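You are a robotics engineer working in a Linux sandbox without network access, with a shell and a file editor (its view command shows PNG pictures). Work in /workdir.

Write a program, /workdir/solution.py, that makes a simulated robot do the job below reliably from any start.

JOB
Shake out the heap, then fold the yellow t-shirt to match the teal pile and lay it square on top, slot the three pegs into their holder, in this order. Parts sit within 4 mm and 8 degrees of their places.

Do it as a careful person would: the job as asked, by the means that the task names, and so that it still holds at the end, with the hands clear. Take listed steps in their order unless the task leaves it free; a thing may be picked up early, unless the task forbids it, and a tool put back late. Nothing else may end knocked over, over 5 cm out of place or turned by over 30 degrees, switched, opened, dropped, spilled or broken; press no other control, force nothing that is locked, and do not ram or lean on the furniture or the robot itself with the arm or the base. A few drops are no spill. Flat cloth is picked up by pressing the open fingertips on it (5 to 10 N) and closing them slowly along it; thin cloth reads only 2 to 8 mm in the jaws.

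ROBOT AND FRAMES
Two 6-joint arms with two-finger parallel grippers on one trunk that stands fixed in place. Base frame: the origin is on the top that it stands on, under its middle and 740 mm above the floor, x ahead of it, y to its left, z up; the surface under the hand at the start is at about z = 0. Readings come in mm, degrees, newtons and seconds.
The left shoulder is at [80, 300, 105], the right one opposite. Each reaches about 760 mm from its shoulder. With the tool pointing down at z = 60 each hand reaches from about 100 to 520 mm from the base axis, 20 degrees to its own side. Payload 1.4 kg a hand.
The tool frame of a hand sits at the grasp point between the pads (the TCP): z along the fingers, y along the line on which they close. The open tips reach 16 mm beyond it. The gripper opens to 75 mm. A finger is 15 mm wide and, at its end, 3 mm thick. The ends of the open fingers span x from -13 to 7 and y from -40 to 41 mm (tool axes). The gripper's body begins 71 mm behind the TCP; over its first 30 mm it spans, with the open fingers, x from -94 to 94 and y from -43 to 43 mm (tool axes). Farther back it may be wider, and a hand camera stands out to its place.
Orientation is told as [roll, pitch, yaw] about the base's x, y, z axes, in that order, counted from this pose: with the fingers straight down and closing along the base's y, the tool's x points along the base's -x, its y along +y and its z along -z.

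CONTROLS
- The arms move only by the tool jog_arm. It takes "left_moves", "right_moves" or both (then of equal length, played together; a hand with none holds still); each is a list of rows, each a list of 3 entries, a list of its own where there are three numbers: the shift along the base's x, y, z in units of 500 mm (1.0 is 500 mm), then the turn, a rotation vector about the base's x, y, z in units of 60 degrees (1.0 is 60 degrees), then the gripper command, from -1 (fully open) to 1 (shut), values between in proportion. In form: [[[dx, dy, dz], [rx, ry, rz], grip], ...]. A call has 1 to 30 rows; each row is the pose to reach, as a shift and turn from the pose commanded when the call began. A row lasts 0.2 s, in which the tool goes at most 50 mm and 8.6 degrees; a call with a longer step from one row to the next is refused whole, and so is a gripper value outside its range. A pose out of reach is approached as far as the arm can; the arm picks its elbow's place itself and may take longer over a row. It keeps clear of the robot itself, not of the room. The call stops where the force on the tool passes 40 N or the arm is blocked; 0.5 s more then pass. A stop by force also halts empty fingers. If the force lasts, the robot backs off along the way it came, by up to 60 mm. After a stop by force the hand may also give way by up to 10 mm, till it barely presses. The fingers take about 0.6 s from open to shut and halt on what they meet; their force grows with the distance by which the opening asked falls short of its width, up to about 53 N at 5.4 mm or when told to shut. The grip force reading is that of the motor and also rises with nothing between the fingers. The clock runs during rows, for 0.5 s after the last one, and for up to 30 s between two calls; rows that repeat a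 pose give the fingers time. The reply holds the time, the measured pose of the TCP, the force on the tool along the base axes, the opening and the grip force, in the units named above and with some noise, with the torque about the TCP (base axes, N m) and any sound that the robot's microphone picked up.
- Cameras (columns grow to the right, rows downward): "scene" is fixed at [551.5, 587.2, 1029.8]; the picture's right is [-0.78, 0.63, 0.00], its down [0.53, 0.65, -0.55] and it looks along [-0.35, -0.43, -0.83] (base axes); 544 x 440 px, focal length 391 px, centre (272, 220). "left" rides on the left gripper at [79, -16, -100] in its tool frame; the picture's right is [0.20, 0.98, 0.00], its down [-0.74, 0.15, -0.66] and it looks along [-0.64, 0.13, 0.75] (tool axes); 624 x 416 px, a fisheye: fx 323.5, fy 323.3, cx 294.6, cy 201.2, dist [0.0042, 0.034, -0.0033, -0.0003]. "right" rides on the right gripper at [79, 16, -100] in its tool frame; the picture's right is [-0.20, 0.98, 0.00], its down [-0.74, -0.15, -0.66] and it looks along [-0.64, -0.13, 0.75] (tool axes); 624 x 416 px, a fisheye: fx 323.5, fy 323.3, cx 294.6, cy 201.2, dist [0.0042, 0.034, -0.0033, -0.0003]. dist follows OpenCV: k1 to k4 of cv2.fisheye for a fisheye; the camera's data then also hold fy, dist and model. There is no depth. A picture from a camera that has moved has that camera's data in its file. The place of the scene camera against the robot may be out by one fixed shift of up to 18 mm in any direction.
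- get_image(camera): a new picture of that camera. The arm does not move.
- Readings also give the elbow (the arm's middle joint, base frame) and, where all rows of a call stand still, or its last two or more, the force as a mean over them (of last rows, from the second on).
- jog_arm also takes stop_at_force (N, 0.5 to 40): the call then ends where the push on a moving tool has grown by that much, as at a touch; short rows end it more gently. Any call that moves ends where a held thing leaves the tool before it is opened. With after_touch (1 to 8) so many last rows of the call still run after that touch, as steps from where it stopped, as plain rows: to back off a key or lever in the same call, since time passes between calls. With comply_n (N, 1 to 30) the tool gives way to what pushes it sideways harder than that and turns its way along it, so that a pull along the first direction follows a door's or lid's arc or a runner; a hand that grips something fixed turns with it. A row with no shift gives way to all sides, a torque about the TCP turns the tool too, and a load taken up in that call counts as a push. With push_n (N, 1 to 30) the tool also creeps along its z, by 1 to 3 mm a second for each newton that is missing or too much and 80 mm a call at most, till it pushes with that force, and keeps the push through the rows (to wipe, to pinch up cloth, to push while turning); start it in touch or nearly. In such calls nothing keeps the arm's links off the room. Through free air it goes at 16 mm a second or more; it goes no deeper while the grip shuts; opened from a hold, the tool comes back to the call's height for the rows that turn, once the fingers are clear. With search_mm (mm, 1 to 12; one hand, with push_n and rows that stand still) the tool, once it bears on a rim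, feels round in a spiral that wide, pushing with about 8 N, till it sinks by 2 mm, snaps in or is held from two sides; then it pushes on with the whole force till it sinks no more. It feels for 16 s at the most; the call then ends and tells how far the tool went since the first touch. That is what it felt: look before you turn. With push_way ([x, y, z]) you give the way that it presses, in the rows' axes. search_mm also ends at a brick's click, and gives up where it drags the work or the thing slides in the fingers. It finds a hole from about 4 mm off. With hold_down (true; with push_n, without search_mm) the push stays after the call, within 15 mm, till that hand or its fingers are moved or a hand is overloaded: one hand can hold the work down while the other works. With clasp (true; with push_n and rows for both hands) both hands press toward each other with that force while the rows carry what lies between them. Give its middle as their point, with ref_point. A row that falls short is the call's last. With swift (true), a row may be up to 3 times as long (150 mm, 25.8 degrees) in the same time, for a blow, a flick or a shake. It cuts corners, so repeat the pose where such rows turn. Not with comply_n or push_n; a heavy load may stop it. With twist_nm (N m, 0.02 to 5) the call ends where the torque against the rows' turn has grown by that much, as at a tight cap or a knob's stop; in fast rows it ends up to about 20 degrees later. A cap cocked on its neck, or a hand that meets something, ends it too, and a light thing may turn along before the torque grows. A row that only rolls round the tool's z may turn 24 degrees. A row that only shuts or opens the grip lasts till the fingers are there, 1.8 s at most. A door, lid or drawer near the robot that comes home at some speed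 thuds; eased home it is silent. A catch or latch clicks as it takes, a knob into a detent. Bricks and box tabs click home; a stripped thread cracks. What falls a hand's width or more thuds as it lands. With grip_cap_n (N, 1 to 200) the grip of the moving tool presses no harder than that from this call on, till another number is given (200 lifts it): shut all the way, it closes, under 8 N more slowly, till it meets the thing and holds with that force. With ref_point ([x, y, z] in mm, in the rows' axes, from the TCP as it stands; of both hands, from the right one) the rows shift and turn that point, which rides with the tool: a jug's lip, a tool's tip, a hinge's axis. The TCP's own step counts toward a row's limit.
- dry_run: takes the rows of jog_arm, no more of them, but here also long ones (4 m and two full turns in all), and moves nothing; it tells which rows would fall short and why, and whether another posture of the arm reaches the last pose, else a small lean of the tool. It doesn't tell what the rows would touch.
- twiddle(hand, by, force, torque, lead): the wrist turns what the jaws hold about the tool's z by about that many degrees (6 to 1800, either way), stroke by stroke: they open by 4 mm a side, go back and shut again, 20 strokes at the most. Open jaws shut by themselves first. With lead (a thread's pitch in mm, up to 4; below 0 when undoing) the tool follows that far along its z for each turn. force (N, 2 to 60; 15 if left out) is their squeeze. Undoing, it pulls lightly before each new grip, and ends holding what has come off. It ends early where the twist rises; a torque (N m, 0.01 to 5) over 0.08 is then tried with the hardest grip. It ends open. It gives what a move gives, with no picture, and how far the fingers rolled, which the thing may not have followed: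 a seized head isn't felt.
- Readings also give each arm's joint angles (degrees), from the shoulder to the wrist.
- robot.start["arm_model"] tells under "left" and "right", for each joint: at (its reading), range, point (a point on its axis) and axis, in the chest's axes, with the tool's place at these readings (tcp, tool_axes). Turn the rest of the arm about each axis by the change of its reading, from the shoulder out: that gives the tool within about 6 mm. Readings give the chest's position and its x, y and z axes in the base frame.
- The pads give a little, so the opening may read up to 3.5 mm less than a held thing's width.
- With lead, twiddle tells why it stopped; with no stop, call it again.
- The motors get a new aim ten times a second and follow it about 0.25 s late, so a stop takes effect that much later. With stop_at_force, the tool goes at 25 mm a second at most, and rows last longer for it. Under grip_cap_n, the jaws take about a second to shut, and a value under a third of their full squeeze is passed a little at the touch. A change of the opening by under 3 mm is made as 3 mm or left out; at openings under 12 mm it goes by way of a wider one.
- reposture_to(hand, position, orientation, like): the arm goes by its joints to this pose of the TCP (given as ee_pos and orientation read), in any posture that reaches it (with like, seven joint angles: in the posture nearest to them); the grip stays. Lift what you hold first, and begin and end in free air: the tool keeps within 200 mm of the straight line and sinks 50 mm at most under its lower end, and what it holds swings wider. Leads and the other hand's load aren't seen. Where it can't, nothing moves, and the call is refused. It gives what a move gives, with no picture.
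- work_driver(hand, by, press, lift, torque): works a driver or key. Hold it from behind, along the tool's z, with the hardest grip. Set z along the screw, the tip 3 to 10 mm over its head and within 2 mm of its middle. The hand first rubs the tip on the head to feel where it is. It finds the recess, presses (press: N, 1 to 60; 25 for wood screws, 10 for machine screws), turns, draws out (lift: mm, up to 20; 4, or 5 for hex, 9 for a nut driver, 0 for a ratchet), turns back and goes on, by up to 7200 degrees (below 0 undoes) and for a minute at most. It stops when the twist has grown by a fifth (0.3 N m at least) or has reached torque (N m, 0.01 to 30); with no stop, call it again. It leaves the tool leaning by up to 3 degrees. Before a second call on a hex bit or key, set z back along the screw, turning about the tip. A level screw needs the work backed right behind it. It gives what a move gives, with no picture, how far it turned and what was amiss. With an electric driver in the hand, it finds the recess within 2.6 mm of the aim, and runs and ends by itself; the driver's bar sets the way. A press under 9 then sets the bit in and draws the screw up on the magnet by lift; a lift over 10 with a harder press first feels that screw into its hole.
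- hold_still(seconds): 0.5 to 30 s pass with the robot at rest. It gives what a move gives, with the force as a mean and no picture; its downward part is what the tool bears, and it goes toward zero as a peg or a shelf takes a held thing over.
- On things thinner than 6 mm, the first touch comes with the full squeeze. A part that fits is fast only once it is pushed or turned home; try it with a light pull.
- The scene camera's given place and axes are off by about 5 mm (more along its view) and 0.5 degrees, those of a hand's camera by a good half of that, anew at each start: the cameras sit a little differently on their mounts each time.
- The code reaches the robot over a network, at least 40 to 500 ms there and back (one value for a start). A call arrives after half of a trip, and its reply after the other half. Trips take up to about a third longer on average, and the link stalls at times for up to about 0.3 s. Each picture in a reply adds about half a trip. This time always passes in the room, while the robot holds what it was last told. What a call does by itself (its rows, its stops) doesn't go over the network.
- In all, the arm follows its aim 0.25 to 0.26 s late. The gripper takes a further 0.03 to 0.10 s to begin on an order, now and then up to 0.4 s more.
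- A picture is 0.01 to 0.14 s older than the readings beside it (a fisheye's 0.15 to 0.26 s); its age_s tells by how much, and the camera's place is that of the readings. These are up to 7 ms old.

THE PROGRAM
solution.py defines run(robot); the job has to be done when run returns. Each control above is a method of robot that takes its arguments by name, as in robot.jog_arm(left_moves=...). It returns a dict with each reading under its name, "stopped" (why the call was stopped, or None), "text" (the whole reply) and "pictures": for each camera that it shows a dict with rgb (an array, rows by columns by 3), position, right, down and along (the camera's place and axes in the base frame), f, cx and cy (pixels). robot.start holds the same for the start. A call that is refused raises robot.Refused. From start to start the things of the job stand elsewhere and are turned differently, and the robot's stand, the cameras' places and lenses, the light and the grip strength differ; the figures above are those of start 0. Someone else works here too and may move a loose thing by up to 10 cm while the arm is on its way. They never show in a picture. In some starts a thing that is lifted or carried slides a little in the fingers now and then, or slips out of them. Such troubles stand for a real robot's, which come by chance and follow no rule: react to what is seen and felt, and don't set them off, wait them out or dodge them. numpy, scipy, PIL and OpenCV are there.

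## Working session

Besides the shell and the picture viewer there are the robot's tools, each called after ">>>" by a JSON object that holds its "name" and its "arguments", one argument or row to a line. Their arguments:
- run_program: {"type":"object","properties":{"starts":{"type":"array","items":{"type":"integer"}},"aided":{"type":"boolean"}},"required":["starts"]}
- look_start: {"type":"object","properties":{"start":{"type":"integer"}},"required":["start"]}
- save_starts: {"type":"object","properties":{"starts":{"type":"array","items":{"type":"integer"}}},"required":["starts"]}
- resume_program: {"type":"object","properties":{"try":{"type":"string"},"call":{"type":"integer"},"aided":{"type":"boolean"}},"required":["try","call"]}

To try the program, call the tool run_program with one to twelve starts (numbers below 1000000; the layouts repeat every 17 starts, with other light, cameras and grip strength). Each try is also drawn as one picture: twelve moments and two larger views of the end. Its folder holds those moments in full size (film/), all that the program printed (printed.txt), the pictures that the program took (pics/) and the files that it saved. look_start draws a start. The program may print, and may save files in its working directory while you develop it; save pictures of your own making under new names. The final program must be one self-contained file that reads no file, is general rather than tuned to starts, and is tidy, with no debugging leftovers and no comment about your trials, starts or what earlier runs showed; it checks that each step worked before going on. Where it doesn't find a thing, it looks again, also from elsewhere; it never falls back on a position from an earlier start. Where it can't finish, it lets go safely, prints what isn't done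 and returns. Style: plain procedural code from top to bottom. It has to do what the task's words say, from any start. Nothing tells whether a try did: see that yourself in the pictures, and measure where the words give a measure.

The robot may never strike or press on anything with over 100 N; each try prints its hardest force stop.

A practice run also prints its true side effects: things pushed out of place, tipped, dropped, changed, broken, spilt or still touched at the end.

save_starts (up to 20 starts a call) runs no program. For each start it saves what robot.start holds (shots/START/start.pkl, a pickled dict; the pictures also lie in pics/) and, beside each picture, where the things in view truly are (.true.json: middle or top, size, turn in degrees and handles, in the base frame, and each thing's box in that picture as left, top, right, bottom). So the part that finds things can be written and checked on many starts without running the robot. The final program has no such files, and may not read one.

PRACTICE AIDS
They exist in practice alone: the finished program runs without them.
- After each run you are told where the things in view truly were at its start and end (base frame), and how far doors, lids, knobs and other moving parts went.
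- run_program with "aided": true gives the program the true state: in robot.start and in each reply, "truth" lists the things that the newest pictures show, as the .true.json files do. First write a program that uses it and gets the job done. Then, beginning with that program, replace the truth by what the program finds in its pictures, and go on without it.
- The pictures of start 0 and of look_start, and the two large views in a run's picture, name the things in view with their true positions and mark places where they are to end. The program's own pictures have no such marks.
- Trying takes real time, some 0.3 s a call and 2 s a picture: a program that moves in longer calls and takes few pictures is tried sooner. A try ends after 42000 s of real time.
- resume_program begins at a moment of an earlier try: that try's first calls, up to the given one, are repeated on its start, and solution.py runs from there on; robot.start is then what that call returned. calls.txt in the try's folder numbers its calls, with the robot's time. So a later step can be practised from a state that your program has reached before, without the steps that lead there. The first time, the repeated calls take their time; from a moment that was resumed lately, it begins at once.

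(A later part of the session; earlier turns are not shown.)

```bash
cd /workdir; cat src/d_shirt.py
```

```text
# ---------------------------------------------------------------- shaking out

SLEEVES, CUFF = 240, 325  # how far the spread sleeves end from the shirt's middle, and from its hem


def choose_lane(pile):
    """The shirt is laid out straight ahead, or askew by as much as keeps its sleeve off the things on the right."""
    picture = look_down("right", np.array([440, pile[1] + 90, 0]), 300)
    found = [points for colour in (green, red) for points in patches(picture, colour, (490, -300), (60, 250), 2, (10,))
             if len(points) > 120]
    state["skew"] = np.clip((np.concatenate(found + [[[0, -400]]])[:, 1].max() + 275) / 7.4, 0, 13)
    log('  skew', state['skew'], [f[:, 1].max() for f in found if len(f)])  #dbg


def lane(distance):
    """The point of the shirt's middle line that lies this far from the hem."""
    return np.array([V['hemx'], 1.5 * state["skew"]]) + distance * heading(state["skew"])


def reach(hand, p):
    return np.linalg.norm(p - BASE[hand])


def see_heap(centre):
    """The heap's footprint as the left hand sees it from above."""
    for height in (340, 400):
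        picture = look_down("left", at(centre, 0), height)
        points = footprint(picture, yellow, centre, 320, 1.5, (1, 6))
        if len(points) < 2000:
            raise Setback("the shirt is not where it was seen")
        centre = box_of(points)[0]
        u, v = project(picture, np.column_stack([points, np.ones(len(points))]))
        if v.min() > 6:
            break
    return points


def take_heap(points, corner_first):
    """Pinch the heap at the two points of its outline that lie farthest apart, or else at the corner nearest to
    the robot and the point farthest from that. What is out of reach is dragged nearer first."""
    for _ in range(4):
        if np.linalg.norm(np.subtract(*farthest_pair(points))) < 320:
            points = see_heap(box_of(points)[0])
        ends = farthest_pair(points)
        if corner_first:
            corner = tip_of(points, -AHEAD)
            ends = corner, max(ends, key=lambda p: np.linalg.norm(p - corner))
        ends = dict(zip(HANDS, sorted(ends, key=lambda p: -p[1])))
        spots = {h: spot(points, p, ends[OTHER[h]] - p, 27, -AHEAD) for h, p in ends.items()}
        far = max(HANDS, key=lambda h: reach(h, ends[h]))
        if reach(far, ends[far]) < 585:
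            return take(spots, above=160)
        hand = min(HANDS, key=lambda h: reach(h, ends[far]))
        take({hand: spots[far]}, above=160)
        (p, R), toward = pose(hand), unit(BASE[far] - ends[far])
        goal = p[:2] + toward * (reach(far, ends[far]) - 545)
        carry([{hand: (at(q, z), R)} for q, z in ((p, 22), (goal, 22), (goal, 12))])
        let_go({hand: -spots[far]["inward"] * 22})
        points = see_shirt()
    raise Setback("the shirt is out of reach")


def shake_and_lay():
    """Hang the shirt between the hands, pull it taut, shake it and draw it flat onto the table."""
    def hands(x, z):
        return {h: (np.array([x, 8 * state["skew"] + SIDE[h] * half, z]), tool(0)) for h in HANDS}

    care = (0.2, 1, 0.2)
    half = max(span() / 2, 125)
    carry([shifted(HANDS, UP * 130), hands(380, 430)], care)
    excess = 0
    while half < 240:
        before, step = span() / 2, min(35 if half < 180 else 25, 249 - half)
        half = before + step
        carry([hands(380, 430)], care)
        excess += max(0, half - span() / 2)
        half = span() / 2
        log('span', span(), 'tension', tension(), 'excess', excess)  #dbg
        if half - before < step * 0.6 or tension() > 7:
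            break
    half -= min(excess, 25) + 3
    jerk = np.array([60, 0, -40])
    play({h: [(p + jerk * k, R, 0) for k in (0, 1, 0, 1, 0)]
          for h, (p, R) in planned([hands(380, 430)], care)[-1].items()}, swift=True)
    carry([hands(222, 360)], care, rest=1)
    carry([hands(x, z) for x, z in ((247, 330), (318, 251), (434, 134), (520, 45), (548, 16))], care)
    let_go({h: np.array([6.0, SIDE[h] * 22]) for h in HANDS}, 24)


def hem_corner(points, hem, along, side):
    near = nearby(points, hem + side * 150 + along * 10, 50)
    return corner_of(np.vstack([near, hem + side * 130 + along * 30]), side, -along)


def find_hem(points, expected):
    """Middle of the hem, direction toward the collar, and how well the outline of the lower body fits there;
    a direction near the expected one counts for more."""
    s, t = np.mgrid[-28:124:4, -188:192:4]
    depth = np.minimum(s, 160 - abs(t))
    weight = np.where(depth > 8, 0.2 + (depth < 36), 0) - 1.0 * (depth < -8)
    weight *= 1 + 3 * np.exp(-np.hypot(s, 160 - abs(t)) / 40)
    centre, found = points.mean(0), []
    for along in map(heading, range(0, 360, 4)):
        fits = cv2.matchTemplate(np.float32(raster(points, centre, 340, 4, along)), np.float32(weight), cv2.TM_CCORR)
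        row, column = np.unravel_index(fits.argmax(), fits.shape)
        hem = centre + along * (4 * row + 28 - 340) + left_of(along) * (4 * column + 188 - 340)
        found.append((fits.max() / weight[weight > 0].sum() + 0.05 * (along @ expected > 0.94), hem, along))
    fit, hem, along = max(found, key=lambda f: f[0])
    left, right = [hem_corner(points, hem, along, side * left_of(along)) for side in (1, -1)]
    log('  hem', ((left + right) / 2).round(), angle(along).round(), angle(-left_of(left - right)).round(1), 'fit', round(float(fit), 2), 'width', np.linalg.norm(left - right).round(), 'length', ((points - hem) @ along).max().round())  #dbg
    return (left + right) / 2, -left_of(unit(left - right)), fit


def middle_line(points, hem, along):
    """Hem and direction of a shirt that lies at full length, by its two sides, and whether it lies flat."""
    s, t = (points - hem) @ along, (points - hem) @ left_of(along)
    levels = np.arange(30, 200, 20)
    sides = np.array([np.percentile(np.append(t[abs(s - level) < 6], 0), [0.5, 99.5]) for level in levels])
    slope, aside = np.polyfit(levels, sides.mean(1), 1)
    hem, along = hem + left_of(along) * aside, unit(along + left_of(along) * slope)
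    s, t = (points - hem) @ along, (points - hem) @ left_of(along)
    filled = 4 * ((abs(t) < 120) & (s > 200) & (s < 380)).sum() / (240 * 180)
    width = np.percentile(np.ptp(sides, axis=1), 30)
    log('  line', hem.round(), angle(along).round(1), 'width', width.round(), 'length', s.max().round(), 'filled', filled.round(2))  #dbg
    return hem, along, s.max() > 412 and filled > 0.97 and width > 292


def front_is_up(points, hem, along, flat):
    """The front collar shows at the top of a flat shirt whose front is up, or on the flap that has fallen over
    the back of one that does not lie at full length."""
    centre = hem + along * (((points - hem) @ along).max() - 85)
    picture = look_down("left", at(centre, 0), 260)
    score = neckline(picture, "left", centre, (50 if flat else 65, 50), along if flat else -along, 8)[0]
    log('  neckline', round(float(score), 2), 'flat', flat)  #dbg
    return (score > 1.1) == flat


def take_hem(points, hem, along, yaw, camera, slants=(0, 0)):
    """Pinch the hem at its corners, with the pair of hands facing `yaw`."""
    side = left_of(along) * np.sign(along @ heading(yaw))
    take({h: edge_spot(points, hem_corner(points, hem, along, SIDE[h] * side), -along, SIDE[h] * side,
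                       23 - slant / 2, 25, slant, camera) for h, slant in zip(HANDS, slants)})


def hoist(goal, yaw):
    """Stations that lift the shirt from the table to hang over a goal."""
    return [pair(midpoint() + (goal - midpoint()) * share, z, facing() + (yaw - facing()) * turned)
            for share, turned, z in ((0.03, 0, 120), (0.2, 0.2, 260), (0.5, 0.6, 390), (1, 1, 425))]


def lay_in_lane(points, hem, along, yaw):
    """Hang the shirt by its hem and draw it flat onto the table, hem toward the robot."""
    skew = state["skew"]
    take_hem(points, hem, along, yaw, None if abs(yaw) < 45 else -AHEAD)
    carry(hoist(lane(435), skew), rest=2)
    path = ((435, 370), (352, 300), (228, 195), (112, 90), (46, 32), (21, 10))
    carry([pair(lane(s), z, skew) for s, z in path], step=40)
    let_go({h: -26 * heading(skew - SIDE[h] * 11) for h in HANDS})


def lay_crosswise(points, hem, along, yaw):
    """Lay the shirt with its hem along the middle, where either hand reaches either corner."""
    take_hem(points, hem, along, yaw, heading(yaw + 90), (0, 20))
    path = ((380, 130, 410, 35), (360, 220, 340, 60), (325, 200, 230, 80), (310, 110, 90, 90), (310, 45, 12, 90))
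    carry(hoist(np.array([380, 60]), 10) + [pair((x, y), z, turned) for x, y, z, turned in path])
    let_go({h: np.array([-5 * SIDE[h], -26]) for h in HANDS})


def sleeve_tips(points, hem, along):
    s = (points - hem) @ along
    return {h: tip_of(points[(s > 265) & (s < 385)], SIDE[h] * left_of(along)) for h in HANDS}


def spread_sleeves(points, hem, along):
    """Lift both sleeves, pull them taut against each other and lay them down again."""
    outs = {h: SIDE[h] * left_of(along) for h in HANDS}
    take({h: spot(points, tip, -outs[h], V['rdepth'], -AHEAD) for h, tip in sleeve_tips(points, hem, along).items()}, 14)
    starts = {h: pose(h)[0][:2] for h in HANDS}
    pull = np.clip(SLEEVES - V['rdepth'] - span() / 2, 10, V['rpull'])
    places = {h: starts[h] + outs[h] * pull + along * (CUFF - (starts[h] - hem) @ along) / 2 for h in HANDS}
    axes = {h: follow(h, np.eye(3), outs[h] * V['rlean']) for h in HANDS}
    go(*planned([{h: (at(p[h], V['rlift']), axes[h]) for h in HANDS} for p in (starts, places)], ALONG_EDGE), step=30)
    excess = max(0, np.linalg.norm(places["left"] - places["right"]) - span()) / 2
    log('  spread', 'pull', pull.round(), 'excess', round(excess), 'span', span().round(), 'tension', tension().round())  #dbg
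    go({h: (at(pose(h)[0][:2] - outs[h] * excess, 9), pose(h)[1]) for h in HANDS}, step=24)
    let_go({h: outs[h] * V['rbrush'] for h in HANDS}, 20)


def shake_out():
    """Shake the shirt and lay it by its hem until it lies flat in the lane with its back up."""
    expected, front_up, shakes, lays, spreads = np.zeros(2), None, 0, 0, 0
    for _ in range(V['tries']):
        points = see_shirt()
        hem, along, fit = find_hem(points, expected)
        corners = [hem + side * 135 * left_of(along) for side in (1, -1)]
        yaws = [yaw for yaw, taken in ((angle(along), corners), (angle(-along), corners[::-1]))
                if abs(yaw) < 112 and all(150 < reach(h, p) < 590 for h, p in zip(HANDS, taken))]
        try:
            lies_open = fit > 0.95 and state["shaken"]
            if lies_open:
                hem, along, flat = middle_line(points, hem, along)
                if flat or front_up is None:
                    front_up = front_is_up(points, hem, along, flat)
                in_lane = np.linalg.norm(hem - lane(0)) < 80 and along @ heading(state["skew"]) > 0.975
                if in_lane and not front_up and (flat or lays >= 2):
                    sleeves = [abs((tip - hem) @ left_of(along)) for tip in sleeve_tips(points, hem, along).values()]
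                    log('  sleeves', np.round(sleeves))  #dbg
                    if min(sleeves) > SLEEVES - 14 or spreads >= V['spreads']:
                        return hem, along
                    spreads += 1
                    spread_sleeves(points, hem, along)
                    continue
            right_way = [yaw for yaw in yaws if (along @ heading(yaw) < 0) == front_up]
            if not lies_open or not yaws:
                take_heap(points, shakes % 2 == 1)
                shakes, expected, front_up = shakes + 1, AHEAD, None
                shake_and_lay()
                state["shaken"] = True
            elif right_way:
                lay_in_lane(points, hem, along, right_way[0])
                expected, front_up, lays = heading(state["skew"]), False, lays + 1
            else:
                lay_crosswise(points, hem, along, yaws[0])
                expected, front_up = left_of(AHEAD), True
        except Setback as setback:
            print("Trying again, as", setback)
            log('SETBACK', setback)  #dbg
            put_down()
    raise Setback("the shirt does not come to lie flat")


# ---------------------------------------------------------------- folding

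def mirrored(hand, line, out, z):
    """Where the cloth in a hand comes to lie when it is folded about the line through a point."""
    p = pose(hand)[0][:2]
    return at(p - 2 * out * ((p - line) @ out), z)


def fold_side(points, hem, along, hand, widths):
    """Fold the side and sleeve that lie toward this hand onto the shirt's back, `widths` from its middle
    at the chest and at the hem. The other hand takes the hem's corner first and leans out of the way."""
    out, other = SIDE[hand] * left_of(along), OTHER[hand]
    park()
    take({other: edge_spot(points, hem_corner(points, hem, along, out), out, -along, V['sback'], V['hdepth'], V['sslant'], -AHEAD)})
    carry([{other: (pose(other)[0] + UP * 8, follow(other, np.eye(3), out * V['wait']))}])
    take({hand: spot(points, sleeve_tips(points, hem, along)[hand], -out, V['sdepth'], -AHEAD)}, 10)
    goals = {hand: mirrored(hand, hem + out * (widths[0] + V['in_top']), out, V['send'][hand == V['order'][1]]),
             other: mirrored(other, hem + out * (widths[1] + V['in_hem']), out, V['hend'])}
    fold(goals, out, V['rise'], V['trail'], V['brush'])


def edges(points, hem, along, hand):
    """How far the side toward this hand lies from the shirt's middle, at the chest and at the hem."""
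    s, t = (points - hem) @ along, SIDE[hand] * (points - hem) @ left_of(along)
    found = np.array([np.percentile(np.append(t[abs(s - level) < 35], 0), 99.5) for level in (325, 45)])
    log('  edges', hand, [round(np.percentile(np.append(t[abs(s - level) < 15], 0), 99.5)) for level in (20, 60, 130, 200, 270, 330, 385)])  #dbg
    return found


def fold_sides(hem, along, width):
    """Fold the shirt to a strip of this width that tapers toward the hem, so that the shoulders will cover that."""
    points = see_shirt()
    hem, along, _ = middle_line(points, *find_hem(points, along)[:2])
    widths = np.array([width, width - V['taper']]) / 2
    for hand in V['order']:
        fold_side(points, hem, along, hand, widths)
        points = sharpened(see_shirt(14), yellow, "right", 8)[0]
        if abs(edges(points, hem, along, hand) - widths).max() > V['serr']:
            raise Setback("a side of the shirt did not fold over as it should")
    edges(points, hem, along, V['order'][0])  #dbg
    return points, along


def fold_in_half(points, along, length):
    """Lay the shoulders over the hem, so that the shirt becomes this long."""
    left, s = left_of(along), points @ along
    end = points[s > s.max() - 90]
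    take({h: edge_spot(points, corner_of(end, SIDE[h] * left, along), SIDE[h] * left, along,
                       V['cback'], V['cdepth'], V['cslant'], -AHEAD) for h in HANDS}, 12, V['cslope'], least=V['cleast'])
    line = tip_of(points, along) - along * (length + V['loss'])
    sides = np.percentile(points[s < s.min() + 100] @ left, [1, 99])
    aside = V['centre'] * (sides.mean() - midpoint() @ left)
    log('  half', 'aside', aside.round(), 'span', span().round(), 'length', np.ptp(s).round())  #dbg
    goals = {h: mirrored(h, line, along, V['cend']) + at(left * (aside + SIDE[h] * V['ctaut']), 0) for h in HANDS}
    fold(goals, along, V['crise'], V['clean'], V['cbrush'], V['csweep'])
    points, picture = sharpened(see_shirt(30), yellow, "right", 16)
    box = box_of(points, along)
    log('  packet', box[0].round(), angle(box[1]).round(1), box[2].round(), box[3].round(), 'fill', (4 * len(points) / box[2] / box[3]).round(2), 'neck', neckline(picture, 'right', box[0] - box[1] * 45, (35, 40), -box[1], 28))  #dbg
    return points, box


# ---------------------------------------------------------------- the pile

PILE_TOP = 50
LONGEST, SHORTEST = 782, 166  # how far from their axes the arms reach with the shirt hanging from them


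def see_pile():
    """Middle, axis, length and width of the teal pile."""
    for radius in (200, 300):
        park((300, -400), radius)
        points = footprint(look("scene"), teal, (300, -400), 330, 2, (12, PILE_TOP))
        if len(points) > 6000:
            log('  pile scene', *[np.round(v, 2) for v in box_of(points)])  #dbg
            box = box_of(sharpened(points, teal, "right", PILE_TOP - 12)[0])
            log('  pile hand', box[0].round(), angle(box[1]).round(1), box[2].round(), box[3].round())  #dbg
            return box
    raise Setback("the teal pile is not in sight")


def within_reach(places):
    """The nearest places for both hands, as far apart as before, that the arms can take."""
    x, y = (places["right"] - at(BASE["right"], 0))[:2]
    shift = np.array([max(0, np.sqrt(max(0, SHORTEST ** 2 - y ** 2)) - x), 0, 0])
    x, y, z = places["left"] + shift - at(BASE["left"], 105)
    longest = 20 + np.sqrt((LONGEST - 20) ** 2 - z ** 2)
    shift[1] = max(0, -y - np.sqrt(longest ** 2 - x ** 2))
    return {h: p + shift for h, p in places.items()}


def out_of_the_way(hand):
    fly({hand: (np.array([330, SIDE[hand] * 150, 150]), tool(0, (12, 0)))}, 150)


def stack(points, packet):
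    """Lift the folded shirt by its fold and draw it onto the pile, collar first.

    The left hand holds it from the side, so that it reaches the pile, and rolls with it.
    """
    middle, along, length, _ = packet
    left, end = left_of(along), points[(points - middle) @ along > length / 2 - 80]
    centre, axis = see_pile()[:2]
    take({"left": edge_spot(points, corner_of(end, left, along), left, along, *V['pleft'], -AHEAD)}, 26, V['pslope'][0], least=V['pleast'])
    sides = (along, -left) if V['pend_pinch'] else (-left, along)
    take({"right": edge_spot(points, corner_of(end, -left, along), *sides, *V['pright'], left if V['pend_pinch'] else -AHEAD)}, 26, V['pslope'][1], least=V['pleast'])
    starts = {h: pose(h)[0][:2] for h in HANDS}
    ends = {h: centre + axis * ((p - middle) @ along + V['pout']) + left_of(axis) * ((p - middle) @ left + SIDE[h] * V['ptaut'])
            for h, p in starts.items()}
    hang = length / 2 + (midpoint() - middle) @ along
    top, drag = PILE_TOP + hang + V['pclear'], V['pdrag']
    log('  stack', {h: (starts[h].round(), ends[h].round()) for h in HANDS}, 'span', span().round(), 'hang', round(hang))  #dbg

    def station(share, shift, z, roll, lean=75):
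        """A share of the way to the pile, with the held end tipped up by so many degrees."""
        places = within_reach({h: at(starts[h] + (ends[h] - starts[h]) * share + shift,
                                     z + V['psag'] * (h == "left") * share) for h in HANDS})
        swing = turn(UP, share * (angle(axis) - angle(along)))
        leans = {"left": -left * lean, "right": state["grip"]["right"]["inward"] * V['plean']}
        return {h: (places[h], follow(h, swing @ turn(at(left, 0), -roll * V['proll'][h == "right"]), leans[h])) for h in HANDS}

    lift = V['plift']
    carry([station(0, -along * 5, 50, 15, 40), station(0, -along * lift * .6, hang * 0.6, 55, 45), station(0, -along * lift, hang + 10, 85, 50),
           station(0.1, -along * lift * .6, PILE_TOP + hang + 20, 90, 55), station(0.7, -axis * 60, PILE_TOP + hang + 20, 90),
           station(1, -axis * (hang + drag), PILE_TOP + hang + 20, 90)], step=V['pcarry'], rest=2)
    for c in ('scene', 'right'): look(c)  #dbg
    lay = [station(1, -axis * back * (hang + drag), PILE_TOP + z * hang, roll) for back, z, roll in V['ppath']]
    carry([station(1, -axis * (hang + drag), top, 90)] + lay + [station(1, 0, PILE_TOP + V['pend'], 0)], floor=PILE_TOP - 25, step=V['pstep'])
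    for c in ('scene', *HANDS): look(c)  #dbg
    let_go({"left": -unit(pose("left")[1][:2, 2]) * V['pbrush']}, V['pgap'])
    if np.linalg.norm(pose("right")[0][:2] - ends["right"]) > 8:
        carry([{"right": (at(ends["right"], PILE_TOP + V['pend']), pose("right")[1])}], step=15)
    let_go({"right": -state["grip"]["right"]["inward"] * V['pbrush']}, V['pgap'])
    out_of_the_way("left")
    return centre, axis


def see_stack(centre, axis):
    park(centre, 200)
    points = footprint(look("scene"), yellow, centre, 300, 2, (PILE_TOP + 12,))
    points, picture = sharpened(points, yellow, "right", PILE_TOP + 14)
    s, t = (points - centre) @ axis, (points - centre) @ left_of(axis)
    box = box_of(points, axis)
    log('  STACK', 'near/far', s.min().round(), s.max().round(), 'right/left', t.min().round(), t.max().round(), 'turn', (angle(box[1]) - angle(axis)).round(), box[2].round(), box[3].round(), 'fill', (4 * len(points) / box[2] / box[3]).round(2), 'neck', neckline(picture, 'right', centre - axis * 45, (35, 40), -axis, PILE_TOP + 26))  #dbg
```

```bash
cd /workdir; cat src/e_pegs.py
```

```text
# ---------------------------------------------------------------- pegs and holder

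SLOTS = (30.0, 0.0, -30.0)  # places of the slots across the holder
SLOT_FLOOR, RAIL_TOP = 8, 16
GRIP_HEIGHT = 7.5  # of the fingertips over a held peg's underside, so that they stay above the rails
TABLE_END = 575  # beyond this x the cameras see the room


def greenness(view):
    r, g, b = view[..., 0], view[..., 1], view[..., 2]
    return (g - r - np.maximum(0, b - g + 8)) / (g + 30)


def redness(view):
    r, g, b = view[..., 0], view[..., 1], view[..., 2]
    return (r - g - 2.5 * np.maximum(0, g - b)) / (r + 30) - 0.12


def green(view, step):
    return (greenness(view) > 0.03) & (view[..., 2] - view[..., 0] < 0.8 * (view[..., 1] - view[..., 0]))


def green_block(view, step):
    """Green, with the slots between the holder's rails filled in."""
    return morph(green(view, step), cv2.MORPH_CLOSE, 30 / step)


def red(view, step):
    return (redness(view) > 0.08) & (view[..., 0] > 70)


def holder_shape(hit):
    """How far inside the holder's green parts each line of sight passes; `hit` gives its x and y at a height."""
    levels = [hit(z) for z in (SLOT_FLOOR, RAIL_TOP)]
    outline = np.max([np.minimum(47 - abs(x), 50 - abs(y)) for x, y in levels], 0)
    slots = [np.min([np.minimum(41 - abs(x), 7.8 - abs(y - slot)) for x, y in levels], 0) for slot in SLOTS]
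    return np.minimum(outline, -np.max(slots, 0))


def peg_shape(hit, layers=((0.5, 10), (3, 28), (8.5, 38), (14, 28), (16.5, 10))):
    """Likewise for a peg; each layer has a height and tells how far the tapered end reaches there."""
    levels = [(hit(z), length) for z, length in layers]
    return np.max([np.minimum(np.minimum(38 + x, length - x), 6 - abs(y)) for (x, y), length in levels], 0)


def slotted_peg_shape(hit):
    return peg_shape(hit, ((6.5, 36), (8.5, 38), (14, 28), (16.5, 10)))


def fit(picture, colour, shape, guess, half, doubt):
    """Pose of a thing, near a guess, at which its shape covers the pixels of its colour best, and the misfit.

    `doubt` tells how far the guess may be off: shifts and turns along the thing's own axes.
    """
    p, R = guess
    local = grid((0, 0), half, 1)
    points = p + np.dstack([local, np.full(local.shape[:2], 10)]) @ R.T
    view = sample(picture, points)
    strength = colour(view)
    dim = view.max(-1) < 0.42 * np.percentile(view.max(-1), 70)
    glare = (view.min(-1) > 215) | ((view.min(-1) > 150) & (redness(view) > -0.1))
    hidden = (dim & (strength < 0.1)) | glare | (red(view, 1) & (colour is greenness))
    clear = ~morph(hidden, cv2.MORPH_DILATE, 3)
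    target = np.clip(0.4 + 5 * strength, 0, 1)
    eye, doubt = np.array(picture["position"], float), np.array(doubt, float)

    def moved(change):
        return p + R @ (change * doubt)[:3], R @ cv2.Rodrigues(np.radians((change * doubt)[3:]))[0]

    def misfit(change, blur, used):
        q, S = moved(change)
        origin, sight = (eye - q) @ S, (points[used] - eye) @ S
        inside = shape(lambda z: (origin[:2] + sight[:, :2] * (z - origin[2]) / sight[:, 2:]).T)
        wrong = 0.5 + 0.5 * np.tanh(inside / blur) - target[used]
        return np.concatenate([np.tanh(1.5 * wrong) * blur / 1.5, change * 2.5])

    change = np.zeros(6)
    for blur, skip in ((5, 3), (2, 2), (0.8, 1)):
        used = clear & (np.indices(clear.shape) % skip == 0).all(0)
        found = least_squares(misfit, change, args=(blur, used), max_nfev=12)
        change = found.x
    state['fit'] = view, target, clear, np.arctanh(misfit(change, 0.8, np.ones(clear.shape, bool))[:-6].reshape(clear.shape) * 1.5 / .8) / 1.5 + target  #dbg
    return moved(change), (abs(found.fun) > 0.38).sum() / max(1, target[used].sum())


def combined(a, b):
    """Pose b, given in the frame of pose a."""
    return a[0] + a[1] @ b[0], a[1] @ b[1]


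def inverse(a):
    return -a[1].T @ a[0], a[1].T


def level(p, yaw):
    return at(p, SLOT_FLOOR), turn(UP, yaw)


def holder_in(picture, guess=None):
    """The holder's pose in a hand's picture, or None."""
    guesses = [guess] if guess else []
    for points in patches(picture, green_block, np.array(picture["position"]) + [80, 0, 0], 300, 2, (12,)):
        centre, axis, length, width = box_of(points)
        if 60 < min(length, width) and max(length, width) < 135:
            guesses += [(at(centre, 0), turn(UP, angle(axis) + extra)) for extra in (0, 90, -90)]
    for start in guesses:
        if start[1][0, 0] > -0.1:
            holder, misfit = fit(picture, greenness, holder_shape, start, 64, (10, 10, 10, 3, 3, 6))
            log('  holder', show(holder), 'misfit', round(misfit, 3))  #dbg
            stayed = start is guess and np.linalg.norm(holder[0] - guess[0]) < 8
            if misfit < (0.42 if stayed else 0.2):
                return holder
    return None


def pegs_in(picture, centre, half):
    """Rough poses of the pegs in a picture, by their near ends, since glare may bleach the far ones."""
    found = []
    for points in patches(picture, red, centre, half, 1, (20,)):
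        middle, axis, length, width = box_of(points)
        if width > length:
            axis, length, width = left_of(axis) * np.sign(-axis[1]), width, length
        log('  red', middle.round(), round(angle(axis)), round(length), round(width))  #dbg
        if 16 < length < 110 and width < 36 and middle[0] - axis[0] * length / 2 < TABLE_END - 15:
            found.append(level(middle + axis * (40 - length / 2), angle(axis)))
    return found


def seat(holder, slot):
    return combined(holder, (np.array([0, slot, SLOT_FLOOR]), np.eye(3)))


def peg_in_slot(picture, holder, slot):
    """The pose of the peg that covers a slot, if one does, and whether it lies flat in it."""
    place = seat(holder, slot)
    top = place[0] + np.dstack([grid((-15, 0), (18, 5), 1), np.full((37, 11), 14)]) @ place[1].T
    if red(sample(picture, top), 1).mean() < 0.4:
        return None, False
    peg, misfit = fit(picture, redness, slotted_peg_shape, place, (50, 14), (5, 5, 0.3, 0.2, 0.3, 5))
    off = combined(inverse(place), peg)
    aside = abs(off[0][1]) + 38 * abs(off[1][1, 0])
    log('  seated', slot, show(off), 'aside', aside.round(1), 'misfit', round(misfit, 3))  #dbg
    return peg, misfit < 0.25 and abs(off[0][0]) < 6 and aside < V['aside']


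def upright(places, yaw):
    """Tool axes with which the right hand reaches these places, its jaws level and closing across `yaw`."""
    return plan({"right": (np.array(places), tool(yaw))}, SAME_SLOPE)[0]["right"]


def find_holder():
    """Roughly where the scene camera shows the holder."""
    for radius in (200, 320):
        park((450, -380), radius)
        for points in patches(look("scene"), green_block, (400, -200), (200, 560), 2, (12,)):
            if all(75 < size < 160 for size in box_of(points)[2:]):
                return box_of(points)[0]
    raise Setback("the peg holder is not in sight")


def survey_pegs():
    """The holder, its empty slots and the pegs that are not yet in it, seen from aside and above."""
    for shift in ((-70, -90), (-70, -170), (-60, 110), (-70, -280)):
        place = at(state["holder"] + shift, 105)
        fly({"right": (place, upright([place], 0))}, 105, 0)
        picture = look("right")
        holder = holder_in(picture)
        if not holder:
            state["holder"] = find_holder()
            continue
        state["holder"] = holder[0][:2]
        slots = {slot: peg_in_slot(picture, holder, slot) for slot in SLOTS}
        covering = [peg for peg, _ in slots.values() if peg]
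        loose = [peg for peg in pegs_in(picture, place, 280)
                 if all(abs(combined(inverse(other), peg)[0][:2] / (60, 14)).max() > 1 for other in covering)]
        loose += [peg for peg, seated in slots.values() if peg and not seated]
        if loose or len(covering) == len(SLOTS):
            return holder, [slot for slot, (peg, _) in slots.items() if not peg], loose
    raise Setback("the holder or a peg is not in sight")


def touch_down():
    """Lower the right hand till it bears on something; gives its height."""
    for _ in range(4):
        z = pose("right")[0][2]
        go(shifted(["right"], 0), rest=6, push_n=V['tpush'], push_way=[0, 0, -1])
        if z - pose("right")[0][2] < 4:
            break
    return pose("right")[0][2]


def holds_peg():
    return state["opening"]["right"] == 0 and reading("right", "grip_width") > 8


def pick_peg(peg, holder, heights):
    """Take a peg by its middle, at the first of these heights over the ground that works; gives its pose in the hand."""
    hand = "right"
    for _ in range(4):
        R = upright([at(peg[0], 8), at(peg[0], 50), at(holder[0], 50)], angle(peg[1][:, 0]))
        fly({hand: (at(peg[0], 55) + 8 * peg[1][:, 0], R)}, 70, 32)
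        picture, before = look(hand), peg
        guesses = [peg] + sorted(pegs_in(picture, peg[0], 130), key=lambda other: np.linalg.norm(other[0] - peg[0]))[:1]
        peg, misfit = min((fit(picture, redness, peg_shape, guess, (55, 16), (8, 5, 1, 0.3, 0.5, 8)) for guess in guesses),
                          key=lambda found: found[1])
        log('  peg', show(peg), 'misfit', round(misfit, 3), 'was', show(before))  #dbg
        if misfit > 0.6:
            raise Setback("the peg is not where it was seen")
        if np.linalg.norm((peg[0] - before[0])[:2]) < 20:
            break
    R = turn(UP, angle(peg[1][:, 0]) - angle(before[1][:, 0])) @ R
    go({hand: (at(peg[0], 36), R)}, rest=1)
    go({hand: (at(peg[0], 14 + sag(R)), R)}, step=24)
    ground = touch_down()
    for height in heights:
        goal = at(peg[0], ground + height), R
        for _ in range(3):
            go({hand: goal}, opening=32)
            if np.linalg.norm((pose(hand)[0] - goal[0]) * (0.5, 0.5, 1)) < 1.3:
                break
        go(shifted([hand], 0), opening=0, rest=3)
        p, axes = pose(hand)
        log('  ground', round(ground, 1), 'delta', round(p[2] - ground, 1))  #dbg
        if holds_peg():
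            return combined(inverse((p, axes)), (at(p, ground), axes_from(np.cross(axes[:, 1], UP), -axes[:, 2])))
        go(shifted([hand], 0), opening=32, rest=2)
    raise Setback("the fingers missed the peg")


def see_held_peg(grasp, holder, slot, height=None):
    """The newest estimates of the peg's pose in the hand and of the holder's pose, from the hand's camera.

    `height` tells how far the peg is over the floor of the slot, if that is known.
    """
    picture = look("right")
    if not holds_peg():
        raise Setback("the peg slipped from the fingers")
    holder = holder_in(picture, holder)
    if not holder:
        raise Setback("the holder is not where it was seen")
    p, R = combined(pose("right"), grasp)
    if height:
        eye = np.array(picture["position"], float)
        p = eye + (p - eye) * (seat(holder, slot)[0][2] + height - eye[2]) / (p[2] - eye[2])
    peg, misfit = fit(picture, redness, peg_shape, (p, R), (55, 14), (6, 3, 0.2, 0.1, 0.3, 0.2))
    grasp = combined(inverse(pose("right")), peg)
    log('  held', height, *map(np.round, peg_offset(grasp, holder, slot), (1, 1)), 'misfit', round(misfit, 3), 'grasp', grasp[0].round(1))  #dbg
    return grasp, holder


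def peg_offset(grasp, holder, slot):
    """The held peg's shift and turn from its seat."""
    p, R = combined(inverse(seat(holder, slot)), combined(pose("right"), grasp))
    return p, angle(R[:, 0])


def insert_peg(grasp, holder, slot):
    """Set the peg on the rail beside its slot, where the camera shows its offset without parallax. Then set it
    over the slot and rub it sideways under a light push, again and again till it drops in."""
    hand, lengthwise, sideways = "right", holder[1][:, 0], holder[1][:, 1]

    def over_slot(aside, z):
        """The tapered end leads in by itself, so the peg is set a little toward it."""
        (p, R), (off, twist) = pose(hand), peg_offset(grasp, holder, slot)
        return {hand: (at(p + lengthwise * (V['bias'] - off[0]) + sideways * (aside - off[1]), z), turn(UP, -twist) @ R)}

    p, R = pose(hand)
    clear = max(p[2], SLOT_FLOOR + GRIP_HEIGHT + sag(R)) + 27
    go({hand: (at(p, clear), R)}, step=20)
    for _ in range(4):
        go(over_slot(7, clear), step=30)
        grasp, holder = see_held_peg(grasp, holder, slot)
        lengthwise, sideways = holder[1][:, 0], holder[1][:, 1]
        if np.linalg.norm(over_slot(7, clear)[hand][0] - pose(hand)[0]) < 6:
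            break
    go(over_slot(7, pose(hand)[0][2] - np.clip(peg_offset(grasp, holder, slot)[0][2] - 10, 8, 20)), step=12)
    rim = touch_down()
    for _ in range(10):
        grasp, holder = see_held_peg(grasp, holder, slot, RAIL_TOP - SLOT_FLOOR)
        go(shifted([hand], UP * 8), over_slot(6, rim + 8), step=5)
        go(over_slot(0, rim + 6), over_slot(0, rim + 1), step=5)
        touch_down()
        log('  PECK sank', round(rim - pose(hand)[0][2], 1), 'at', peg_offset(grasp, holder, slot)[0].round(1))  #dbg
        if rim - pose(hand)[0][2] < 4 and V['rub']:
            grasp, holder = see_held_peg(grasp, holder, slot, RAIL_TOP - SLOT_FLOOR)
            rub = -sideways * np.sign(peg_offset(grasp, holder, slot)[0][1]) * V['rub']
            go(shifted([hand], rub), shifted([hand], 0), step=3, wait=2, push_n=V['ipush'], push_way=[0, 0, -1])
            log('  RUB sank', round(rim - pose(hand)[0][2], 1), 'at', peg_offset(grasp, holder, slot)[0].round(1))  #dbg
        if rim - pose(hand)[0][2] > 4:
            go(shifted([hand], -lengthwise * (peg_offset(grasp, holder, slot)[0][0] + 2)), rest=1)
            look(hand)  #dbg
            return release_peg()
    raise Setback("the peg does not go into its slot")


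def release_peg():
    go(shifted(["right"], 0), opening=26, rest=2)
    go(shifted(["right"], -pose("right")[1][:, 2] * 45), step=20)


def set_down(place):
    """Lay the held peg down; one that is held on its side is rolled upright."""
    hand = "right"
    p, R = pose(hand)
    rolled = turn(np.cross(R[:, 1], UP), -62 if reading(hand, "grip_width") > 14.5 else 0) @ R
    go({hand: (at(p, 60), R)}, {hand: (at(place, 60), R)}, {hand: (at(place, 60), rolled)}, step=30)
    go({hand: (at(place, 22), rolled)}, step=20)
    touch_down()
    release_peg()


def slot_pegs():
    """Put the loose pegs into the empty slots until all three are seen to sit in them.

    A peg that lies on the holder or on its side is first laid down properly beside the holder.
    """
    state["holder"] = find_holder()
    for _ in range(V['prounds']):
        holder, empty, loose = survey_pegs()
        if not loose:
            return
        peg, *others = sorted(loose, key=lambda other: np.linalg.norm(other[0] - holder[0]))
        on_holder = abs(combined(inverse(holder), peg)[0][:2]).max() < 52
        free = next(p for p in (holder[0] + holder[1] @ [-25, y, 0] for y in range(100, 500, 50))
                    if all(np.linalg.norm(other[0] - p) > 48 for other in others))
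        try:
            grasp = pick_peg(peg, holder, (1.5,) if on_holder else (GRIP_HEIGHT, 1.5))
            if np.linalg.norm(grasp[0]) < 4.5 or reading("right", "grip_width") > 14.5 or not empty:
                set_down(free)
            else:
                insert_peg(grasp, holder, max(empty, key=lambda s: np.linalg.norm(seat(holder, s)[0] - peg[0])))
        except Setback as setback:
            print("Trying again, as", setback)
            log('SETBACK', setback)  #dbg
            if holds_peg():
                set_down(free)
            else:
                release_peg()
    raise Setback("not all pegs are in the holder")
```

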